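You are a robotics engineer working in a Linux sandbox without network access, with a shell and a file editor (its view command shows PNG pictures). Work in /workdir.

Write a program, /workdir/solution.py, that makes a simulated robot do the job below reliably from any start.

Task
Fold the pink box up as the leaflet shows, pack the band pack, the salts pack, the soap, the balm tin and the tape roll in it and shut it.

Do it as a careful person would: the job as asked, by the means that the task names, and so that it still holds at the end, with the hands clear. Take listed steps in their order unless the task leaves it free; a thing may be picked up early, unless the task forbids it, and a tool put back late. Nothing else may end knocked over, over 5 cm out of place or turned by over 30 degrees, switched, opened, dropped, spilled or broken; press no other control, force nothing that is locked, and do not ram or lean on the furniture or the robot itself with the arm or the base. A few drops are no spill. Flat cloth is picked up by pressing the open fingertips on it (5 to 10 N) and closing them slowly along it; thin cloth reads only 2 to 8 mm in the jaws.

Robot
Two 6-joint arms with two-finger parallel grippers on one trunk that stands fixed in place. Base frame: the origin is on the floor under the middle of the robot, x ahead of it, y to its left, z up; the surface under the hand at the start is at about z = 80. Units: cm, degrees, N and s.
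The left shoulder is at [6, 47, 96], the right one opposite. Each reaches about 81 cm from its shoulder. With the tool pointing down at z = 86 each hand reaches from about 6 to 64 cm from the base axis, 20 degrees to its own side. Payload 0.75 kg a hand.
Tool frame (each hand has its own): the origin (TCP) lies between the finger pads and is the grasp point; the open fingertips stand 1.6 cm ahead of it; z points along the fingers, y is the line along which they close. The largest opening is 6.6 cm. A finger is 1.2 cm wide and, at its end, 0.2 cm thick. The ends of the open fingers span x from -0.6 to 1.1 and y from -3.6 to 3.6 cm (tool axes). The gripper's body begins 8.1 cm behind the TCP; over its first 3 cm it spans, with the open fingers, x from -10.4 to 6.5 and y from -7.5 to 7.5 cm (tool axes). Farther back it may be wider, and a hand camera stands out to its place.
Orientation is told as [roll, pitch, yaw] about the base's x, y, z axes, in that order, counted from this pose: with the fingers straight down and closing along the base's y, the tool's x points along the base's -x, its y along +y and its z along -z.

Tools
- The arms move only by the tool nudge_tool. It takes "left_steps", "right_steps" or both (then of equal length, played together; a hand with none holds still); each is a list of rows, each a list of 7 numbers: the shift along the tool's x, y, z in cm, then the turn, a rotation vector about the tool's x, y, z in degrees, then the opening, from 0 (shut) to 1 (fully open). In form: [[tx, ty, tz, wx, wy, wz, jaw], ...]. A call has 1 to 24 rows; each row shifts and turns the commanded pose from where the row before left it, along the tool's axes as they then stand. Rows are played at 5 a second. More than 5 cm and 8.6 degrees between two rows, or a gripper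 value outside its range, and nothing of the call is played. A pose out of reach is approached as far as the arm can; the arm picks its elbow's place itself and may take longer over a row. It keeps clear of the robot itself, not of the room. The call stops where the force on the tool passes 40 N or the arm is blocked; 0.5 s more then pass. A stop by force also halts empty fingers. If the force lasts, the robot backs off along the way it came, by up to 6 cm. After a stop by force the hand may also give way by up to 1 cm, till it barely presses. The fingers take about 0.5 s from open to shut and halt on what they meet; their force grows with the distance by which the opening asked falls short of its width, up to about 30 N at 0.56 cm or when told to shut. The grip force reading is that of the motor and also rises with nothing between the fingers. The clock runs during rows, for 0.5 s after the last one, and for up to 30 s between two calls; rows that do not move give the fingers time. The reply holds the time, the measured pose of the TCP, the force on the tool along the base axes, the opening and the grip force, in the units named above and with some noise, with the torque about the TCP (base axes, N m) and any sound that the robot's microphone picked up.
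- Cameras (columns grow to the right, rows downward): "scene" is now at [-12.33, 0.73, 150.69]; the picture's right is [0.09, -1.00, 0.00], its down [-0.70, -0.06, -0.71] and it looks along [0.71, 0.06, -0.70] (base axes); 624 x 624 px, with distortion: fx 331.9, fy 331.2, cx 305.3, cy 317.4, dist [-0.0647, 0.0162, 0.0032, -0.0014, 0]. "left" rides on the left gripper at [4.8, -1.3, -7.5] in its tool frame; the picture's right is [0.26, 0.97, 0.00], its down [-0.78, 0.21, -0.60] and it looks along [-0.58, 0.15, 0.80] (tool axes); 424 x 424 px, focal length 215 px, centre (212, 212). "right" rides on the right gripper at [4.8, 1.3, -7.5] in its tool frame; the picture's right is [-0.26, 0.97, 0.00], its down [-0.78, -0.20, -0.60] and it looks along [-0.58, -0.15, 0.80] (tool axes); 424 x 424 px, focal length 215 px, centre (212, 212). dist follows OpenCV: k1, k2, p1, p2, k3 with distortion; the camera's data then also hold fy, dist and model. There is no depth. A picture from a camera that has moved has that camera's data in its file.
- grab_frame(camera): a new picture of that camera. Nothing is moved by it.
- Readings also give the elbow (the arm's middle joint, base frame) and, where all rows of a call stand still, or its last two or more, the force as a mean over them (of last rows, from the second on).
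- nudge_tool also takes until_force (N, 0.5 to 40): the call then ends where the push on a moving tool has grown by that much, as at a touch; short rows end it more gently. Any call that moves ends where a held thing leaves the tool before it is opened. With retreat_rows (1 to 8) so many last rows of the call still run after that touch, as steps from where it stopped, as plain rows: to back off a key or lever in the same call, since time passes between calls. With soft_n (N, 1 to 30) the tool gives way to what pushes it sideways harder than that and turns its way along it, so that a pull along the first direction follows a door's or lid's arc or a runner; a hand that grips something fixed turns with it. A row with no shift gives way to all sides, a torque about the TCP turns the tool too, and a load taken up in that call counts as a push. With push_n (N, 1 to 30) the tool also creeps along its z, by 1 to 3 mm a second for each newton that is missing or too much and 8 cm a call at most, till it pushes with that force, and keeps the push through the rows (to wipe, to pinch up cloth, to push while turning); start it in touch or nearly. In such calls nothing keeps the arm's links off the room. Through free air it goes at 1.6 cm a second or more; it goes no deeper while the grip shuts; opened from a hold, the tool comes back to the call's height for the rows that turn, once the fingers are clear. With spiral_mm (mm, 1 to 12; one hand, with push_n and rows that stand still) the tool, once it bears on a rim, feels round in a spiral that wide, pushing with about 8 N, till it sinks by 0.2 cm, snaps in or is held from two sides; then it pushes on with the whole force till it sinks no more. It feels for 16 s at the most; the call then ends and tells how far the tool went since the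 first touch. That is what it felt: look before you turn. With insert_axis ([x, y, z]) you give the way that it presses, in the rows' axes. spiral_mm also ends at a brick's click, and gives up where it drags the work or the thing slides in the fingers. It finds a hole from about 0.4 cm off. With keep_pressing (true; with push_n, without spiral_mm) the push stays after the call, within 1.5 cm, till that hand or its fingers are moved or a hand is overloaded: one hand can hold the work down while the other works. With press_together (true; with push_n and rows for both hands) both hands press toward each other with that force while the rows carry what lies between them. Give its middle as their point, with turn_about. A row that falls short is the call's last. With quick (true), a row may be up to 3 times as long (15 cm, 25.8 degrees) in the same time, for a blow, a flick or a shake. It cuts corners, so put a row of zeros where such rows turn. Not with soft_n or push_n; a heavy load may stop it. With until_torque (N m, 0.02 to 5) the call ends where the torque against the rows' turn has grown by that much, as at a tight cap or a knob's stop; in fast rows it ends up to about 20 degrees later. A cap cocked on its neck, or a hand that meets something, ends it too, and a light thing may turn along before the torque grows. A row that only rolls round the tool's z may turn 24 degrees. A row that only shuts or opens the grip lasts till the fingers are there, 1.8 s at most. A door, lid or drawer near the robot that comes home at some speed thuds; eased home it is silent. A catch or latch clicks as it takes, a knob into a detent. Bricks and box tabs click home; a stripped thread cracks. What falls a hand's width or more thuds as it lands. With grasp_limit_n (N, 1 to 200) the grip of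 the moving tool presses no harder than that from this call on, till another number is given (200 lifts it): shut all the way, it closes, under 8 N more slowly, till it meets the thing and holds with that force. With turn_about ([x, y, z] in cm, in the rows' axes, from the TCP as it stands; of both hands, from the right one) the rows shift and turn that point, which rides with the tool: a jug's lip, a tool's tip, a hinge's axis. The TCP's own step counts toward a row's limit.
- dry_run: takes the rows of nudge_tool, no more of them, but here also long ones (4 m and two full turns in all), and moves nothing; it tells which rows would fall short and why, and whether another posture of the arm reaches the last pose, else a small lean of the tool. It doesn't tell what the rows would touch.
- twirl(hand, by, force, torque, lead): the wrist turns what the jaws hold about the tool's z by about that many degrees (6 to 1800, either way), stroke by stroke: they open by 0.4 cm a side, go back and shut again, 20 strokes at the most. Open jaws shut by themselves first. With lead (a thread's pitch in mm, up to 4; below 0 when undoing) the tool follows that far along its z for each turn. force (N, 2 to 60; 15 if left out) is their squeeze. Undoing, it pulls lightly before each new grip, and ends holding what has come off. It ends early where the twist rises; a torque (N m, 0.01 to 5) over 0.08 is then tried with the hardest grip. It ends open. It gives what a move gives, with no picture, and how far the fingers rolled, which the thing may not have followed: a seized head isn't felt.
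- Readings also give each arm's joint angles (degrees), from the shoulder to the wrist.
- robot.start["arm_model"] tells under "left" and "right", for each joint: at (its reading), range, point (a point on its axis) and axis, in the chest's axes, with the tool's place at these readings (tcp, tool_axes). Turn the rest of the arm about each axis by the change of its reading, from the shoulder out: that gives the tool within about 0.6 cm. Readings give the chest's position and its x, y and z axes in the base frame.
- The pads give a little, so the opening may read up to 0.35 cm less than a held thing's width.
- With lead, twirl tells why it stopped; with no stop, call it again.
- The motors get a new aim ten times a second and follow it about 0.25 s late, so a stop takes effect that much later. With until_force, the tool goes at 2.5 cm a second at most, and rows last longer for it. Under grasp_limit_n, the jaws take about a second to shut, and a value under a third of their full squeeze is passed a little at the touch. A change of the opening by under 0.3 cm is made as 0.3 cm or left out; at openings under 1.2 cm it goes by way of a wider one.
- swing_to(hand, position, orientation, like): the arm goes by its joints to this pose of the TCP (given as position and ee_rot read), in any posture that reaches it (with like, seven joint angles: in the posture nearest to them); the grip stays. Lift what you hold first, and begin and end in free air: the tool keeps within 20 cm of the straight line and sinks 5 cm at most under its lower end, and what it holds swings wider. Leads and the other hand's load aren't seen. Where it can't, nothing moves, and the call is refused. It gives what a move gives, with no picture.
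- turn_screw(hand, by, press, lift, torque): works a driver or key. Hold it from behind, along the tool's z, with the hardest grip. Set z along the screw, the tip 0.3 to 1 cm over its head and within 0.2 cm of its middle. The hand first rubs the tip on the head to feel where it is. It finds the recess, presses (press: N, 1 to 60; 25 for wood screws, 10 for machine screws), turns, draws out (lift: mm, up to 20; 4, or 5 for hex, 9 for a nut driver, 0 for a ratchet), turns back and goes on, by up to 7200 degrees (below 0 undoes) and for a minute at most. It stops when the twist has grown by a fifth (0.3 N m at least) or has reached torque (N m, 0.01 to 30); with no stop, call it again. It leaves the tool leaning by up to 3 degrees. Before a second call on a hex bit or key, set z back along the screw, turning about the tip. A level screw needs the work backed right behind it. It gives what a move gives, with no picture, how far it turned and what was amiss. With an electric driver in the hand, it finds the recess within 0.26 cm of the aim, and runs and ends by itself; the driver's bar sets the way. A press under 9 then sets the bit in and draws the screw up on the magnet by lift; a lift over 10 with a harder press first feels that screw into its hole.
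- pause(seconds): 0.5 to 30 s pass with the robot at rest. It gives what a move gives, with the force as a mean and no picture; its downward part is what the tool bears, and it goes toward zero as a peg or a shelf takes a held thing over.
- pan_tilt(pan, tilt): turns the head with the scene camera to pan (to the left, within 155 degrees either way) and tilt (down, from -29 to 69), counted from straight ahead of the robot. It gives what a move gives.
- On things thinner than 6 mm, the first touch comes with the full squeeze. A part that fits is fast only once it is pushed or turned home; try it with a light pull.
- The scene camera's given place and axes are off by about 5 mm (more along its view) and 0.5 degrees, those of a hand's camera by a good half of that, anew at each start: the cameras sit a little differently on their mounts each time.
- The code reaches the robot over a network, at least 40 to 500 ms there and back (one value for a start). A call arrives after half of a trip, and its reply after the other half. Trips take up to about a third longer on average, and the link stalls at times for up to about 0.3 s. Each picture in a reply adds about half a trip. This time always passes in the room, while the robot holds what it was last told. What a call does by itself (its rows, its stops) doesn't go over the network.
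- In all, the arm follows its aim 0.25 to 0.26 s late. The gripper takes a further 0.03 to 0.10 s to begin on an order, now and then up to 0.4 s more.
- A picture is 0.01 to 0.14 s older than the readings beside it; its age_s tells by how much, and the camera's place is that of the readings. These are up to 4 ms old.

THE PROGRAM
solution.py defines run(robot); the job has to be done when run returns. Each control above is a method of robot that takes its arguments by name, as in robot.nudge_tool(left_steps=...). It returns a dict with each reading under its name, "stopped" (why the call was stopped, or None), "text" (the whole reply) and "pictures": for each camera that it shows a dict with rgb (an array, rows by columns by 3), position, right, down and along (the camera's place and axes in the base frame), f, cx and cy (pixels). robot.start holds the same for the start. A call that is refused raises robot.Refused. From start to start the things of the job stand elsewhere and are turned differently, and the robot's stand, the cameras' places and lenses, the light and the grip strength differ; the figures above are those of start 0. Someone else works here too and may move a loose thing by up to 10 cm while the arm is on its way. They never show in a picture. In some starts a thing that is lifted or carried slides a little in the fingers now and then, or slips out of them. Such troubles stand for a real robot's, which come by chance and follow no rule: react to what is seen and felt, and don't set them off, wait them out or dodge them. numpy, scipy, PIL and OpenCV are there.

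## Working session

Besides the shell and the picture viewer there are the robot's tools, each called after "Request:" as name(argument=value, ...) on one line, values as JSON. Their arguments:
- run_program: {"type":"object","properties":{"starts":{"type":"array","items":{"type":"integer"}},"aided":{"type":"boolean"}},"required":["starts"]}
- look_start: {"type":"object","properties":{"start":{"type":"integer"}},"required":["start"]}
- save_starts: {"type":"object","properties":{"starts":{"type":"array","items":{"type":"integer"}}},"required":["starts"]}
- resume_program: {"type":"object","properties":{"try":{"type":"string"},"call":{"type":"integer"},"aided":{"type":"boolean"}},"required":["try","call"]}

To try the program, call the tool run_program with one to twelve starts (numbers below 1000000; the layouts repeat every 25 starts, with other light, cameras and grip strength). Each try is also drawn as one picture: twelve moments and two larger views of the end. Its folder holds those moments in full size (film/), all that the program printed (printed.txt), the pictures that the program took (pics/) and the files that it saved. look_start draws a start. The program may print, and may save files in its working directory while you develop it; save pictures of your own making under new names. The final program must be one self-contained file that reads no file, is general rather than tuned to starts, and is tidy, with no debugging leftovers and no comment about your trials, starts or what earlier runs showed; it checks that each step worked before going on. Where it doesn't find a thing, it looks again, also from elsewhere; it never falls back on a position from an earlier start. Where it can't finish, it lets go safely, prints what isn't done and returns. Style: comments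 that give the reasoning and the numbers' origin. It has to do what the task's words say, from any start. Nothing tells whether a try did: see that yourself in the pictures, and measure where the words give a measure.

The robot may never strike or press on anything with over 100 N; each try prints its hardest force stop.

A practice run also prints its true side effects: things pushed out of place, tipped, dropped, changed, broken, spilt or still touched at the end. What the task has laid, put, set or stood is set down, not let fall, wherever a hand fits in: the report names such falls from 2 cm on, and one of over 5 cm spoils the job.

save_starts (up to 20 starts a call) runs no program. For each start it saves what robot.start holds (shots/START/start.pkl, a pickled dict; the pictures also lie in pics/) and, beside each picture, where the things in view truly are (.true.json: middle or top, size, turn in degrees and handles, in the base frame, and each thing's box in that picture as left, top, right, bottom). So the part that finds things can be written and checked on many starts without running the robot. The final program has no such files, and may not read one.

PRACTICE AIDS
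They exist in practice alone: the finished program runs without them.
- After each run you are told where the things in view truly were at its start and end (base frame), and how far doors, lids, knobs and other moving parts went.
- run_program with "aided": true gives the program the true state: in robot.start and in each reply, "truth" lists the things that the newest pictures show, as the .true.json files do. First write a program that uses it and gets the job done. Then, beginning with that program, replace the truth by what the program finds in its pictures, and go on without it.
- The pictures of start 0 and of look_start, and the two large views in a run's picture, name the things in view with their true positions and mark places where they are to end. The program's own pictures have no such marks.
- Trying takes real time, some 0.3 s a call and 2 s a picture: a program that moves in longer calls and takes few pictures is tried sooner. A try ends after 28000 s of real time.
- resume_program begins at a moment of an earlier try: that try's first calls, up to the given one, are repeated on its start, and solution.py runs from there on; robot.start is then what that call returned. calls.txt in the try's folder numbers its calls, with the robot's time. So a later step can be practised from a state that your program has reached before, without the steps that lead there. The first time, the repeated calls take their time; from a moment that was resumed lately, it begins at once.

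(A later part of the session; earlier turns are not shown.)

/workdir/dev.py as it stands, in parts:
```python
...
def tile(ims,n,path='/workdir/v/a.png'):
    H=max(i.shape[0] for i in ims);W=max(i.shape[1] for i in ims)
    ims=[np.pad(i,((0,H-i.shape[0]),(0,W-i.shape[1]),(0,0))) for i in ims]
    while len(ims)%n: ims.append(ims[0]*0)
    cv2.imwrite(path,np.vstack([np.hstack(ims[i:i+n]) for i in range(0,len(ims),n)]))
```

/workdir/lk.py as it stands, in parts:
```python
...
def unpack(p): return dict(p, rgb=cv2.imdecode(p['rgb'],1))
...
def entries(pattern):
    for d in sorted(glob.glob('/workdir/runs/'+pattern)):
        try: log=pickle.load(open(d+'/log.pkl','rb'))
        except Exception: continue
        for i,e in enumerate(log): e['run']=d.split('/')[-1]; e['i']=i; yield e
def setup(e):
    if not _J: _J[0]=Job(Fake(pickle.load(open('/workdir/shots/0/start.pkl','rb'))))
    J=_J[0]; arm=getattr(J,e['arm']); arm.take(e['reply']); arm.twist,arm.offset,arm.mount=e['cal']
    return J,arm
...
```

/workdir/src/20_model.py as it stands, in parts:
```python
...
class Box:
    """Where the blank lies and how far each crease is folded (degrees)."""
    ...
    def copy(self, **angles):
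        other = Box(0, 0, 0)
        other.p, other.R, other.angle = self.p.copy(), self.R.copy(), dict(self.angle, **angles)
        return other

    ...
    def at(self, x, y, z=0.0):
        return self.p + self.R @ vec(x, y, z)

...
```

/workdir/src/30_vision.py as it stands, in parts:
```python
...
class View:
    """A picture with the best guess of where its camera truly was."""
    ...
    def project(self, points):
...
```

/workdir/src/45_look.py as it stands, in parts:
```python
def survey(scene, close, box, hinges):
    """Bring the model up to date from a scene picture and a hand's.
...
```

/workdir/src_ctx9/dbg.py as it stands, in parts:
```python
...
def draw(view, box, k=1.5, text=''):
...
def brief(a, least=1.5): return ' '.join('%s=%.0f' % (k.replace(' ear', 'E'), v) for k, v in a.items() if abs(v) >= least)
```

View /workdir/runs/075_start0/film.png

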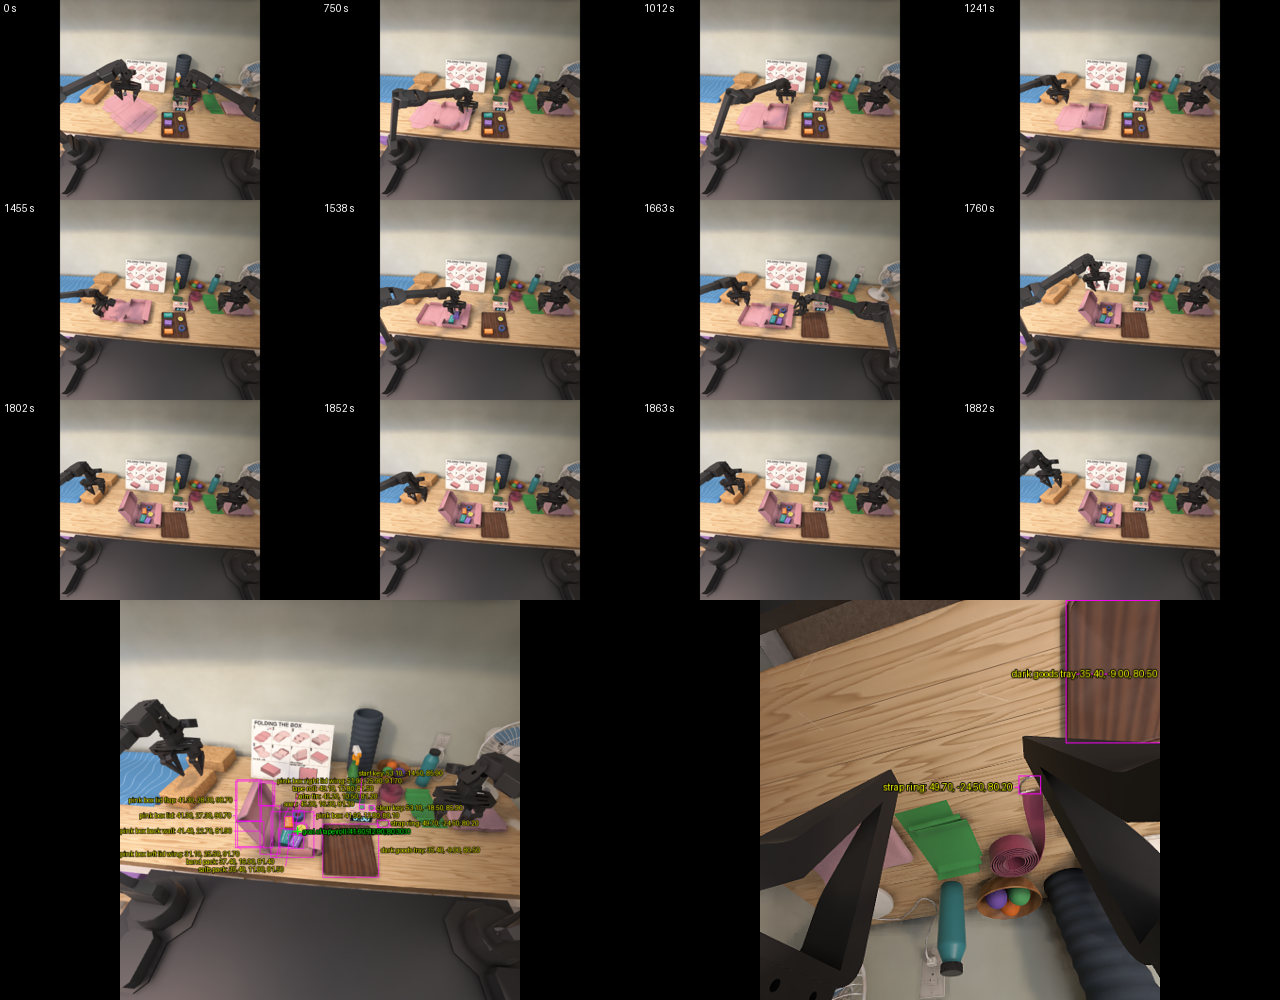

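```bash
cd /workdir && awk '/saved front/,/saved roll/' runs/075_start10/printed.txt | cut -c1-190 ; awk '/saved packed/,0' runs/075_start10/printed.txt | cut -c1-220; grep -l SOUND runs/0[5-7]*/printed.txt | while read f; do echo $f $(grep SOUND $f | cut -c4-60 | tr '\n' ';'); done | cut -c1-250
```

```text
== saved front call 379 t 706.1
look 383 l s165/191 h61/92 box [39.  25.8] -0.6 ([0.3 0.4]) side-=84 | ERR front=-7 top=8 backE+=-113
look 392 l s184/202 h56/91 box [39.4 22.8] 1.3 ([0.2 0.3]) side-=92 | ERR frontE-=-11 front=-6 top=8
look 395 l s257/270 h45/63 box [39.3 22.8] 1.3 ([0.1 0.3]) front=45 side+=89 side-=90 | ERR backE+=-113 top=7 frontE-=-11
look 401 r s220/232 h39/45 box [39.5 22.7] 1.1 ([0.2 0.3])  | ERR backE+=-113 frontE-=-10
   vee tilt -42 err [-0.3  0.2  0.6] w2.8/2.8 gf 0.0 F [ -9 -21  13] [39.3, 22.4] frontE-=99 backE+=70 side+=92 top=107 front=62 frontE+=96
   wall up err [-0.1 -0.3 -0.8] w2.8/2.8 gf 1.6 F [ -6 -18   5] [39.3, 22.4] frontE-=90 backE+=70 side+=91 top=96 front=89 frontE+=90
   half over err [-0.1 -0.1  0.2] w2.9/2.8 gf 3.9 F [ 2 -6 18] [39.3, 22.4] frontE-=90 backE+=70 side+=91 top=99 front=90 inner=8 frontE+=90
   straddled err [-0.3  0.1 -0.3] w5.1/5.1 gf 0.0 F [2 0 3] [39.3, 22.5] frontE-=90 frontE+=90 side+=92 top=99 inner=12 front=90 backE+=70
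   240 err [-0.   0.3 -0.1] w4.1/4.0 gf 3.0 F [ 4 -2 16] [39.4, 22.4] frontE+=90 frontE-=90 side+=92 inner=49 front=90 top=99 backE+=70
   squeezed 14 err [-0.  -0.1  0.2] w1.9/2.0 gf 16.7 F [-4  2  5] [39.1, 21.8] front=91 inner=105 top=69 frontE-=91 backE+=70
   squeezed 14 err [-0.  -0.1  0.2] w1.9/2.0 gf 16.7 F [-4  2  5] [39.1, 21.8] front=91 inner=105 top=69 frontE-=91 backE+=70
   squeezed 14 err [-0.  -0.1  0.2] w1.9/2.0 gf 16.7 F [-4  2  5] [39.1, 21.8] front=91 inner=105 top=69 frontE-=91 backE+=70
   squeezed 14 err [-0.  -0.1  0.2] w1.9/2.0 gf 16.7 F [-4  2  5] [39.1, 21.8] front=91 inner=105 top=69 frontE-=91 backE+=70
   upright err [-0.1 -0.  -0.4] w0.8/1.0 gf 32.0 F [-12  10   0] [38.9, 22.4] frontE+=90 front=90 inner=103 top=77 frontE-=90 backE+=70
   SOUND 422 heard: click, click
look 428 l s275/312 h41/51 box [39.2 22.7] 1.4 ([0.3 0.4]) inner=90 front=89 | ERR backE+=-113
look 431 l s274/312 h28/43 box [39.2 22.6] 1.3 ([0.3 0.3])  | ERR backE+=-113
   tab err [-0.1  0.  -0.5] w0.8/1.0 gf 32.4 F [-10   9   0] [38.8, 22.3] inner=94 backE+=70
look 438 l s226/258 h73/84 box [39.2 22.6] 1.7 ([0.5 0.3])  | ERR backE+=-113
   tab err [ 0.   0.  -0.2] w0.8/1.0 gf 33.5 F [-6  8  0] [38.8, 22.3] inner=93 top=88 backE+=70
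== saved roll call 443 t 799.6
== saved packed call 782 t 1373.2
look 785 l s258/279 h75/79 box [40.  21.9] -0.1 ([0.1 0.1]) flap=58 | ERR 
look 788 r s259/280 h128/156 box [40. 22.] -0.2 ([0.1 0.2])  | ERR 
look 795 l s202/235 h75/79 box [40.  22.1] -0.1 ([0.1 0.2])  | ERR 
   flap held err [0.3 0.1 0.4] w2.1/0.0 gf 0.1 F [-5 -2  3] [39.9, 21.9] flap=62 top=88
   back up err [-0.1  0.3  0.6] w0.3/0.0 gf 14.3 F [-5 10  2] [39.8, 21.9] flap=65 top=88 lid=14
look 807 l s199/239 h78/90 box [39.7 22.1] -0.1 ([0.2 0.2]) back=28 | ERR 
   over err [0.  0.4 0.2] w6.6/6.6 gf 0.1 F [-7  6  0] [39.5, 21.9] flap=64 top=88 lid=34 back=91
   tucked err [0.2 0.1 1. ] w3.8/3.8 gf 4.2 F [-10  10  13] [39.3, 22.8] flap=80 top=88 lid=75 back=91
   down err [-0.1  0.   0.9] w5.9/6.0 gf 0.8 F [ 5 -5  8] [39.5, 22.4] top=88 flap=28 lid=86 wing+=103 back=91
   pressed err [ 0.  -0.1  0.5] w5.8/6.0 gf 0.1 F [-8  6 13] [39.6, 22.4] top=89 flap=3 lid=88 wing+=103 back=91
look 820 l s174/214 h112/141 box [39.9 22.6] 0.4 ([0.3 0.2]) lid=90 | ERR flap=65 lid=37 backE-=6
== saved shut call 820 t 1457.5
snap ([39.6, 22.4, 80.1], 0.0, 0) flap=24 top=89 wing-=103 lid=53 inner=90 front=89 wing+=103 side-=91 side+=89
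DONE
                                                                                                                                                                                                                            
runs/064_start7/printed.txt SOUND 313 heard: click, click;
runs/067_start1/printed.txt SOUND 306 heard: click, click;
runs/067_start21/printed.txt SOUND 326 heard: click, click;
runs/067_start3/printed.txt SOUND 348 heard: click, click;
runs/067_start5/printed.txt SOUND 338 heard: click, click;
runs/075_start10/printed.txt SOUND 422 heard: click, click;
```

```bash
cd /workdir && cat t_look.py lk.py dev.py src/dbg.py; awk '/saved ears\+/,/saved front/' runs/075_start10/printed.txt | cut -c1-260 | grep -v "pinch tilt"; grep -h -A3 " over err" runs/06[7-9]*/printed.txt runs/07[0-4]*/printed.txt | grep -v half | cut -c1-170 | grep -E "over|tucked|down|pressed"
```

```text
from lk import *
import itertools
def replay(run, show=(), quiet=False):
    E=list(entries(run)); box=None; cal={}; prev=None; out=[]; ims=[]; sc=None
    for e in E:
        J,arm=setup(e); t0=time.time()
        arm.twist,arm.offset=cal.get(e['arm'],(np.eye(3),np.zeros(3))); arm.offset=arm.offset*.8
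        scene=View(unpack(e['scene'])); close=View(unpack(e['pic']),arm)
        scene.spread=np.r_[np.radians([.05]*3),[.05]*3]
        close.spread=np.r_[np.radians([4 if e['first'] else 1.5]*3),[.3]*3]
        hinges=list(e['hinges'])
        if box is None:
            box=find_blank(scene,Box(45,25,0),range(-180,180,3)); scene.spread=np.r_[np.radians([.4]*3),[.5]*3]
        else:
            scene.p,scene.R=sc; scene.pivot=scene.p; scene.given=sc
            if np.linalg.norm(e['p'][:2]-prev[0])>1.0 or abs(math.degrees(math.atan2(e['R'][1,0],e['R'][0,0]))-prev[1])>2.5: box.p,box.R=e['p'].copy(),e['R'].copy()
            box.angle.update({h:a for h,a in e['before'].items() if a!=prev[2][h]})
        rolled=box.angle['inner']>80
        if hinges==['top','inner']: hinges=['top']
        if hinges==['front','top','inner']:
            if e['true']['inner']<80: break
            box.angle.update({'front':90,'top':84,'inner':95,'side-':90,'side+':90,'front ear-':90,'front ear+':90}); hinges=[]
        if len(hinges)==2 and 'ear' in hinges[0]: hinges=hinges[::-1]
        elif hinges and hinges[0].startswith('side') and box.angle['front ear'+hinges[0][-1]]<20 and box.angle[hinges[0]]>25: hinges+=['front ear'+hinges[0][-1],'back ear'+hinges[0][-1]]
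        if rolled: hinges=[h for h in hinges if 'side' not in h]
        hinges={h:((-45,0) if len(hinges)==3 else (-45,110)) if 'ear' in h else (max(0,box.angle[h]-35),112) for h in hinges}
        if 'lid' in hinges: hinges=dict(back=(80,95),lid=(80,100)) if box.angle['lid']>60 else dict(back=(0,50),lid=(-5,40),flap=(40,95))
        box=survey(scene,close,box,hinges); sc=scene.p,scene.R
        cal[e['arm']]=rot(close.correction()[0])@arm.twist, close.pivot-arm.read_p
        tb=e['tb'] or (box.p,box.yaw); prev=np.array(tb[0][:2]),tb[1],e['true']
        err={h:box.angle[h]-a for h,a in e['known'].items()}
        txt='%s %2d %s s%d/%d h%d/%d d%s %+.1f off%s tw%s %s | %s %.1fs'%(run[:3]+run[9:],e['i'],e['arm'][0],scene.found,scene.shown,close.found,close.shown,(box.p[:2]-tb[0][:2]).round(1),box.yaw-tb[1],cal[e['arm']][1].round(1),np.degrees(rotvec(cal[e['arm']][0])).round(1),' '.join('%s=%.0f%+.0f'%(h,e['true'][h],box.angle[h]-e['true'][h]) for h in hinges),brief({h:v for h,v in err.items() if h not in hinges},6),time.time()-t0)
        bad=max([abs(err.get(h,0)) for h in hinges]+[0])>5 or np.abs(box.p[:2]-tb[0][:2]).max()>1
        if not quiet or bad: print(('!! ' if bad else '   ')+txt)
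        out+=[(h,e['true'][h],err[h]) for h in hinges if h in err]
        if e['i'] in show:
            im=draw(scene,box,2); u=(np.clip(scene.project(box.at(0,4,3)).astype(int),120,624-120))*2
            ims+=[im[u[1]-240:u[1]+240,u[0]-240:u[0]+240],draw(close,box,480/424,str(e['i']))]
        if show and e['i']>=max(show): break
    if ims: tile(ims,4 if len(ims)>2 else 2)
    return out
if __name__=='__main__':
    if sys.argv[1]=='all':
        for d in sorted(glob.glob('runs/'+sys.argv[2])): replay(d[5:],(),True)
    else: replay(sys.argv[1],[int(x) for x in sys.argv[2:]],len(sys.argv)>2)
exec(open('/workdir/dev.py').read())
def unpack(p): return dict(p, rgb=cv2.imdecode(p['rgb'],1))
_J={}
def entries(pattern):
    for d in sorted(glob.glob('/workdir/runs/'+pattern)):
        try: log=pickle.load(open(d+'/log.pkl','rb'))
        except Exception: continue
        for i,e in enumerate(log): e['run']=d.split('/')[-1]; e['i']=i; yield e
def setup(e):
    if not _J: _J[0]=Job(Fake(pickle.load(open('/workdir/shots/0/start.pkl','rb'))))
    J=_J[0]; arm=getattr(J,e['arm']); arm.take(e['reply']); arm.twist,arm.offset,arm.mount=e['cal']
    return J,arm
if __name__=='__main__':
    import collections
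    c=collections.Counter()
    for pat in ('057*','067*','073*'):
        for e in entries(pat): c[(e['run'][:3],tuple(e['hinges']))]+=1
    print(c)
# offline helpers
import glob,pickle,json,sys
exec(compile(''.join(open(f).read() for f in sorted(glob.glob('/workdir/src/[0-5]*.py'))),'/workdir/solution.py','exec'))
exec(open('/workdir/src/dbg.py').read())
def truth(i):
    t={}
    for c in ('scene','left','right'):
        t.update({d['name']:d for d in json.load(open(f'/workdir/shots/{i}/pics/000_{c}.true.json'))['things']})
    return t
class Fake:
    def __init__(s,start): s.start=start
def tile(ims,n,path='/workdir/v/a.png'):
    H=max(i.shape[0] for i in ims);W=max(i.shape[1] for i in ims)
    ims=[np.pad(i,((0,H-i.shape[0]),(0,W-i.shape[1]),(0,0))) for i in ims]
    while len(ims)%n: ims.append(ims[0]*0)
    cv2.imwrite(path,np.vstack([np.hstack(ims[i:i+n]) for i in range(0,len(ims),n)]))
import pickle, time
np.set_printoptions(precision=2, suppress=True, linewidth=220)
def draw(view, box, k=1.5, text=''):
    im = cv2.resize(view.rgb[..., ::-1].copy(), None, fx=k, fy=k, interpolation=cv2.INTER_CUBIC)
    if box is not None:
        e = Edges(view, box)
        if len(e.uv):
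            v, known = e.response(np.array([-1., 0, 1]))
            for uv, c, val, kn in zip(e.uv, e.crease, v.max(1), known[:, 1]):
                col = (128, 128, 128) if not kn else (0, 0, 255) if val < .3 else (255, 100, 0) if c else (0, 200, 0)
                cv2.circle(im, tuple(int(round(x * 8)) for x in (uv + .5) * k - .5), 12, col, -1, cv2.LINE_AA, 3)
    for i, t in enumerate(text.split('\n')):
        cv2.putText(im, t, (3, 14 + 15 * i), 0, .45, (0, 0, 0), 3); cv2.putText(im, t, (3, 14 + 15 * i), 0, .45, (0, 255, 255), 1)
    return im
TRUE = {'left side': 'side-', 'right side': 'side+', 'left front ear': 'front ear-', 'right front ear': 'front ear+', 'left back ear': 'back ear-', 'right back ear': 'back ear+',
        'front wall': 'front', 'wall top': 'top', 'inner wall': 'inner', 'back wall': 'back', 'lid': 'lid', 'lid flap': 'flap', 'left lid wing': 'wing-', 'right lid wing': 'wing+'}
def true_angles(reply):
    return {TRUE[d['name'][9:]]: d['now'] for d in reply.get('truth', []) if d['name'][9:] in TRUE and d['name'].startswith('pink box')}
def true_box(reply):
    for d in reply.get('truth', []):
        if d['name'] == 'pink box': return d['centre'], d['yaw'], d['tilt']
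def brief(a, least=1.5): return ' '.join('%s=%.0f' % (k.replace(' ear', 'E'), v) for k, v in a.items() if abs(v) >= least)
== saved ears+ call 194 t 387.3
look 197 l s243/256 h79/91 box [43.  21.4] -6.0 ([0.2 0.3]) side-=90 | ERR 
look 206 l s251/265 h95/102 box [44.3 21.2] -4.4 ([0.2 0.4]) side-=91 | ERR 
look 209 l s253/264 h83/91 box [44.3 21.2] -4.3 ([0.2 0.4]) side-=91 | ERR 
look 217 l s244/261 h99/111 box [44.4 21.1] -3.6 ([0.2 0.4]) side-=90 | ERR 
look 220 l s230/244 h105/118 box [44.5 21.1] -3.6 ([0.3 0.4]) front ear-=-26 side-=90 | ERR 
   ear err [ 0.   0.1 -0.1] w1.1/0.4 gf 7.2 F [ 0 -2  7] [39.9, 26.1] frontE-=104 side-=76
look 229 l s252/259 h76/104 box [40.7 26.3] 17.5 ([0.1 0.4]) front ear-=56 side-=77 | ERR 
   ear err [-0.  -0.  -0.1] w0.8/0.4 gf 7.5 F [ 4 -2  7] [40.2, 25.4] frontE-=145 side-=73 frontE+=76
look 238 l s235/252 h88/107 box [39.4 27.5] 16.4 ([0.2 0.4]) front ear-=75 side-=74 | ERR 
look 241 l s252/268 h109/112 box [39.5 27.5] 16.3 ([0.3 0.4]) back ear-=-29 side-=72 | ERR 
   ear err [ 0.3 -0.  -0. ] w0.7/0.4 gf 16.8 F [ 0  3 24] [39.1, 26.7] backE-=138 side-=77
BADLOOK 250 l s179/288 h50/116 box [39.  26.4] 16.2 ([0.8 0.8]) back ear-=77 side-=71 | ERR 
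BADLOOK 253 l s174/286 h42/111 box [39.3 26.4] 16.7 ([1.1 0.8]) side-=67 front ear-=78 back ear-=77 side+=85 front ear+=72 back ear+=114 | ERR side-=-7 backE+=43 side+=10
look 256 l s178/292 h56/123 box [39.2 26.3] 16.4 ([1.  0.7]) side-=69 front ear-=77 back ear-=81 side+=84 front ear+=72 back ear+=73 | ERR backE-=7 side+=9
== saved ears- call 256 t 485.1
BADLOOK 260 l s174/297 h27/96 box [39.9 26.4] 16.8 ([1.7 0.8]) side-=62 | ERR side-=-12 backE-=7
BADLOOK 263 l s153/278 h46/105 box [38.9 25.9] 17.6 ([0.7 0.3]) side-=56 front ear-=82 back ear-=16 side+=19 front ear+=88 back ear+=-45 | ERR side-=-18 backE-=-59 frontE+=12
BADLOOK 266 l s143/286 h56/120 box [39.2 26. ] 18.1 ([1.  0.4]) side-=76 front ear-=74 back ear-=4 side+=43 front ear+=98 back ear+=82 | ERR backE-=-71 frontE+=22
look 269 l s152/302 h52/136 box [39.3 26.2] 15.9 ([1.1 0.6]) side-=69 front ear-=70 back ear-=71 side+=31 front ear+=95 back ear+=-42 | ERR frontE+=19
look 278 l s244/284 h67/98 box [39.6 21.5] -0.2 ([0.3 0.4]) side-=85 | ERR frontE+=19
look 281 l s273/317 h69/119 box [39.7 21.5] 0.0 ([0.4 0.4]) top=0 | ERR frontE+=19 side+=-44 backE+=-112
   stroke 0>49 press 23/15 err [-0.6 -0.3 -0.1] w5.5/5.3 gf 5.8 F [  6 -11  13] [39.3, 21.1] inner=14 top=32 frontE+=76 frontE-=76 side+=74 backE-=74
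look 292 l s282/308 h67/107 box [39.9 21.7] 0.1 ([0.4 0.4]) top=7 | ERR frontE+=19 side+=-43 backE+=-112
   stroke 0>49 press 23/15 err [-0.4 -0.3 -0.1] w5.5/5.4 gf 4.5 F [  6 -10  12] [39.5, 21.5] inner=14 top=41 frontE+=76 frontE-=76 side+=75 backE+=71
look 303 l s287/318 h64/102 box [39.8 22.2] 0.7 ([0.3 0.3]) top=15 | ERR frontE+=19 side+=-44 backE+=-112
   stroke 15>71 press 17/15 err [-0.6 -0.3  0. ] w5.2/5.1 gf 4.0 F [ 1 -9 19] [39.5, 22.3] inner=13 top=56 frontE+=76 side+=75 backE+=71
look 313 l s278/318 h61/103 box [40.  22.9] 0.4 ([0.3 0.3]) top=24 | ERR frontE+=19 side+=-44 backE+=-113
   stroke 24>87 press 16/14 err [-0.5 -0.  -0.3] w3.8/4.6 gf 0.0 F [-1 -5 20] [39.8, 22.8] inner=11 top=91 frontE+=76 side+=75 backE-=74
look 322 l s283/314 h60/104 box [40.1 23.4] 0.3 ([0.3 0.3]) top=50 | ERR frontE+=19 side+=-44 backE+=-113
   stroke 50>148 press 16/14 err [-0.4 -0.1  0.1] w1.2/1.3 gf 1.2 F [ 2 -8 19] [39.8, 23.1] inner=6 top=148 frontE+=91 frontE-=91 side+=76
look 330 l s255/296 h56/95 box [40.2 23.6] 0.3 ([0.3 0.4]) top=85 | ERR frontE+=18 side+=-45 backE+=-113
== saved inner call 330 t 619.9
look 333 l s195/248 h72/97 box [40.1 23.5] 0.2 ([0.2 0.3]) side-=86 | ERR frontE+=18 backE+=-113
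look 341 l s179/251 h79/98 box [39.4 22.3] 0.5 ([0.3 0.3]) side-=91 | ERR frontE+=18
look 344 l s262/304 h82/118 box [39.4 22.3] 0.6 ([0.3 0.3]) front=-1 side+=79 side-=93 | ERR frontE+=18 backE+=-113
   stroke 0>49 press 22/14 err [-0.7 -0.1 -0.1] w5.4/5.7 gf 6.2 F [  5 -11  12] [39.2, 22.8] front=45 top=90 frontE-=80 frontE+=77 side+=76 side-=83
look 354 l s279/326 h70/109 box [39.6 24.1] 0.3 ([0.3 0.4]) front=18 side+=82 side-=84 | ERR frontE+=18 backE+=-112
   stroke 18>74 press 16/14 err [-0.5 -0.2  0. ] w4.8/5.1 gf 6.0 F [-1 -7 18] [39.4, 24.3] front=72 top=81 frontE-=89 side+=77 side-=81 backE+=70
look 362 l s257/291 h56/80 box [39.8 25. ] -0.3 ([0.3 0.3]) front=34 side+=80 side-=82 | ERR frontE+=17 backE+=-113
   stroke 34>88 press 16/14 err [-0.4 -0.2 -0. ] w4.5/4.7 gf 0.1 F [ 1 -8 19] [39.5, 24.9] front=89 top=71 frontE+=107 frontE-=105 backE+=70
look 371 l s241/275 h40/65 box [39.9 25.7] -0.2 ([0.4 0.4]) front=40 side+=64 side-=82 | ERR top=13 front=-8 frontE+=14 side+=-18 backE+=-113
look 374 l s265/311 h96/140 box [39.9 25.6] -0.2 ([0.2 0.3]) side+=29 | ERR side+=-53 backE+=-113 front=-8 top=9
   straight err [-0.3  0.1 -0. ] w3.2/2.6 gf 2.9 F [ 6 -3 13] [39.3, 25.4] side+=89 backE+=70 front=48 top=76 frontE-=80
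look 379 l s263/300 h95/124 box [39.  25.7] -0.5 ([0.3 0.3]) side+=91 | ERR backE+=-113 front=-6 top=9
== saved front call 379 t 706.1
   over err [0.2 0.4 0.1] w6.6/6.6 gf 0.7 F [-8  6 -2] [40.0, 22.0] lid=32
   tucked err [ 0.2 -0.1 -0. ] w3.7/3.8 gf 2.8 F [-11  12   1] [39.8, 22.3] flap=109 lid=78 back=90
   down err [-0.1 -0.1  0.4] w6.0/6.0 gf 0.1 F [ 9 -9  0] [39.6, 22.4] flap=92 lid=88 back=91
   pressed err [ 0.3  0.5 -0.3] w6.0/6.0 gf 0.1 F [-8  7  2] [39.6, 22.4] flap=87 lid=93 back=88
   over err [0.3 0.2 0.3] w6.6/6.6 gf 0.1 F [-5  6 -1] [40.4, 22.7] lid=34 back=91
   tucked err [-0.1 -0.1  0. ] w3.7/3.8 gf 2.3 F [-8  9  1] [40.1, 23.1] flap=104 lid=79 back=89
   down err [-0.   0.1 -0. ] w6.0/6.0 gf 0.5 F [ 7 -6 -1] [40.1, 23.2] flap=90 lid=90 back=91
   pressed err [ 0.1 -0.  -0.2] w6.0/6.0 gf 0.2 F [-3  1  3] [40.1, 23.2] flap=89 lid=91 back=91
   over err [0.4 0.1 0.3] w6.6/6.6 gf 0.1 F [-8  7 -1] [39.4, 21.2] lid=36
   tucked err [ 0.1 -0.1 -0. ] w3.7/3.8 gf 1.9 F [-8 10  0] [39.2, 21.0] flap=108 lid=79 back=90
   down err [-0.2  0.1  0.1] w6.1/6.0 gf 0.1 F [ 7 -8 -1] [39.0, 21.2] flap=89 lid=91 back=91
   pressed err [-0.   0.1 -0.1] w6.1/6.0 gf 0.1 F [-9  8  5] [39.0, 21.2] flap=88 lid=92 back=91
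```

```bash
cd /workdir && cat > t_rep.py <<'EOF'
# replay looks of a new-format log; the model before each look is the logged one
from lk import *
def views(e):
    J,arm=setup(e)
    scene=View(unpack(e['scene'])); close=View(unpack(e['pic']),arm); scene.spread,close.spread=e['spreads']
    if e['head']: scene.given=scene.p,scene.R=e['head']; scene.pivot=scene.p
    box=Box(0,0,0); box.p,box.R,box.angle=e['p'].copy(),e['R'].copy(),dict(e['before'])
    return scene,close,box
def crop(scene,box,k=2):
    im=draw(scene,box,k); u=(np.clip(scene.project(box.at(0,4,3)).astype(int),120,624-120))*k
    return im[u[1]-240:u[1]+240,u[0]-240:u[0]+240]
if __name__=='__main__':
    ims=[]
    for e in entries(sys.argv[1]):
        if str(e['n']) in sys.argv[2:]:
            scene,close,box=views(e); box=survey(scene,close,box,e['hinges'])
            print(e['n'],e['tb'],box.p,box.yaw,scene.found,scene.shown,close.found,close.shown,brief(e['known']),'|',brief({h:box.angle[h]-a for h,a in e['known'].items()},5))
            ims+=[crop(scene,box),draw(close,box,480/424,str(e['n']))]
    tile(ims,4 if len(ims)>2 else 2)
EOF
python3 t_rep.py 075_start10 250 374 371 820
```

```text
250 ([38.2, 25.6, 81.3], 17.0, 6) [39.03 26.43 80.  ] 16.198515993899726 179 288 50 116 backE-=75 side-=74 wing-=2 frontE-=76 backE+=71 side+=74 | 
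371 ([39.5, 25.3, 80.2], 0.0, 0) [39.9  25.69 80.  ] -0.20008297910365463 241 275 40 65 top=71 front=48 frontE+=80 frontE-=80 side+=81 side-=82 backE+=70 backE-=74 | top=13 front=-8 frontE+=14 side+=-18 backE+=-113
374 ([39.7, 25.3, 80.2], 0.0, 0) [39.86 25.62 80.  ] -0.15168527815380525 265 311 96 140 side+=81 backE+=70 front=48 top=76 backE-=74 frontE-=80 | side+=-53 backE+=-113 front=-8 top=9
820 ([39.6, 22.4, 80.1], 0.0, 0) [39.87 22.55 80.  ] 0.3571948353431054 174 214 112 141 flap=24 top=89 wing-=103 lid=53 front=89 wing+=103 side-=91 side+=89 backE-=91 inner=90 | flap=65 lid=37 backE-=6 inner=5
```

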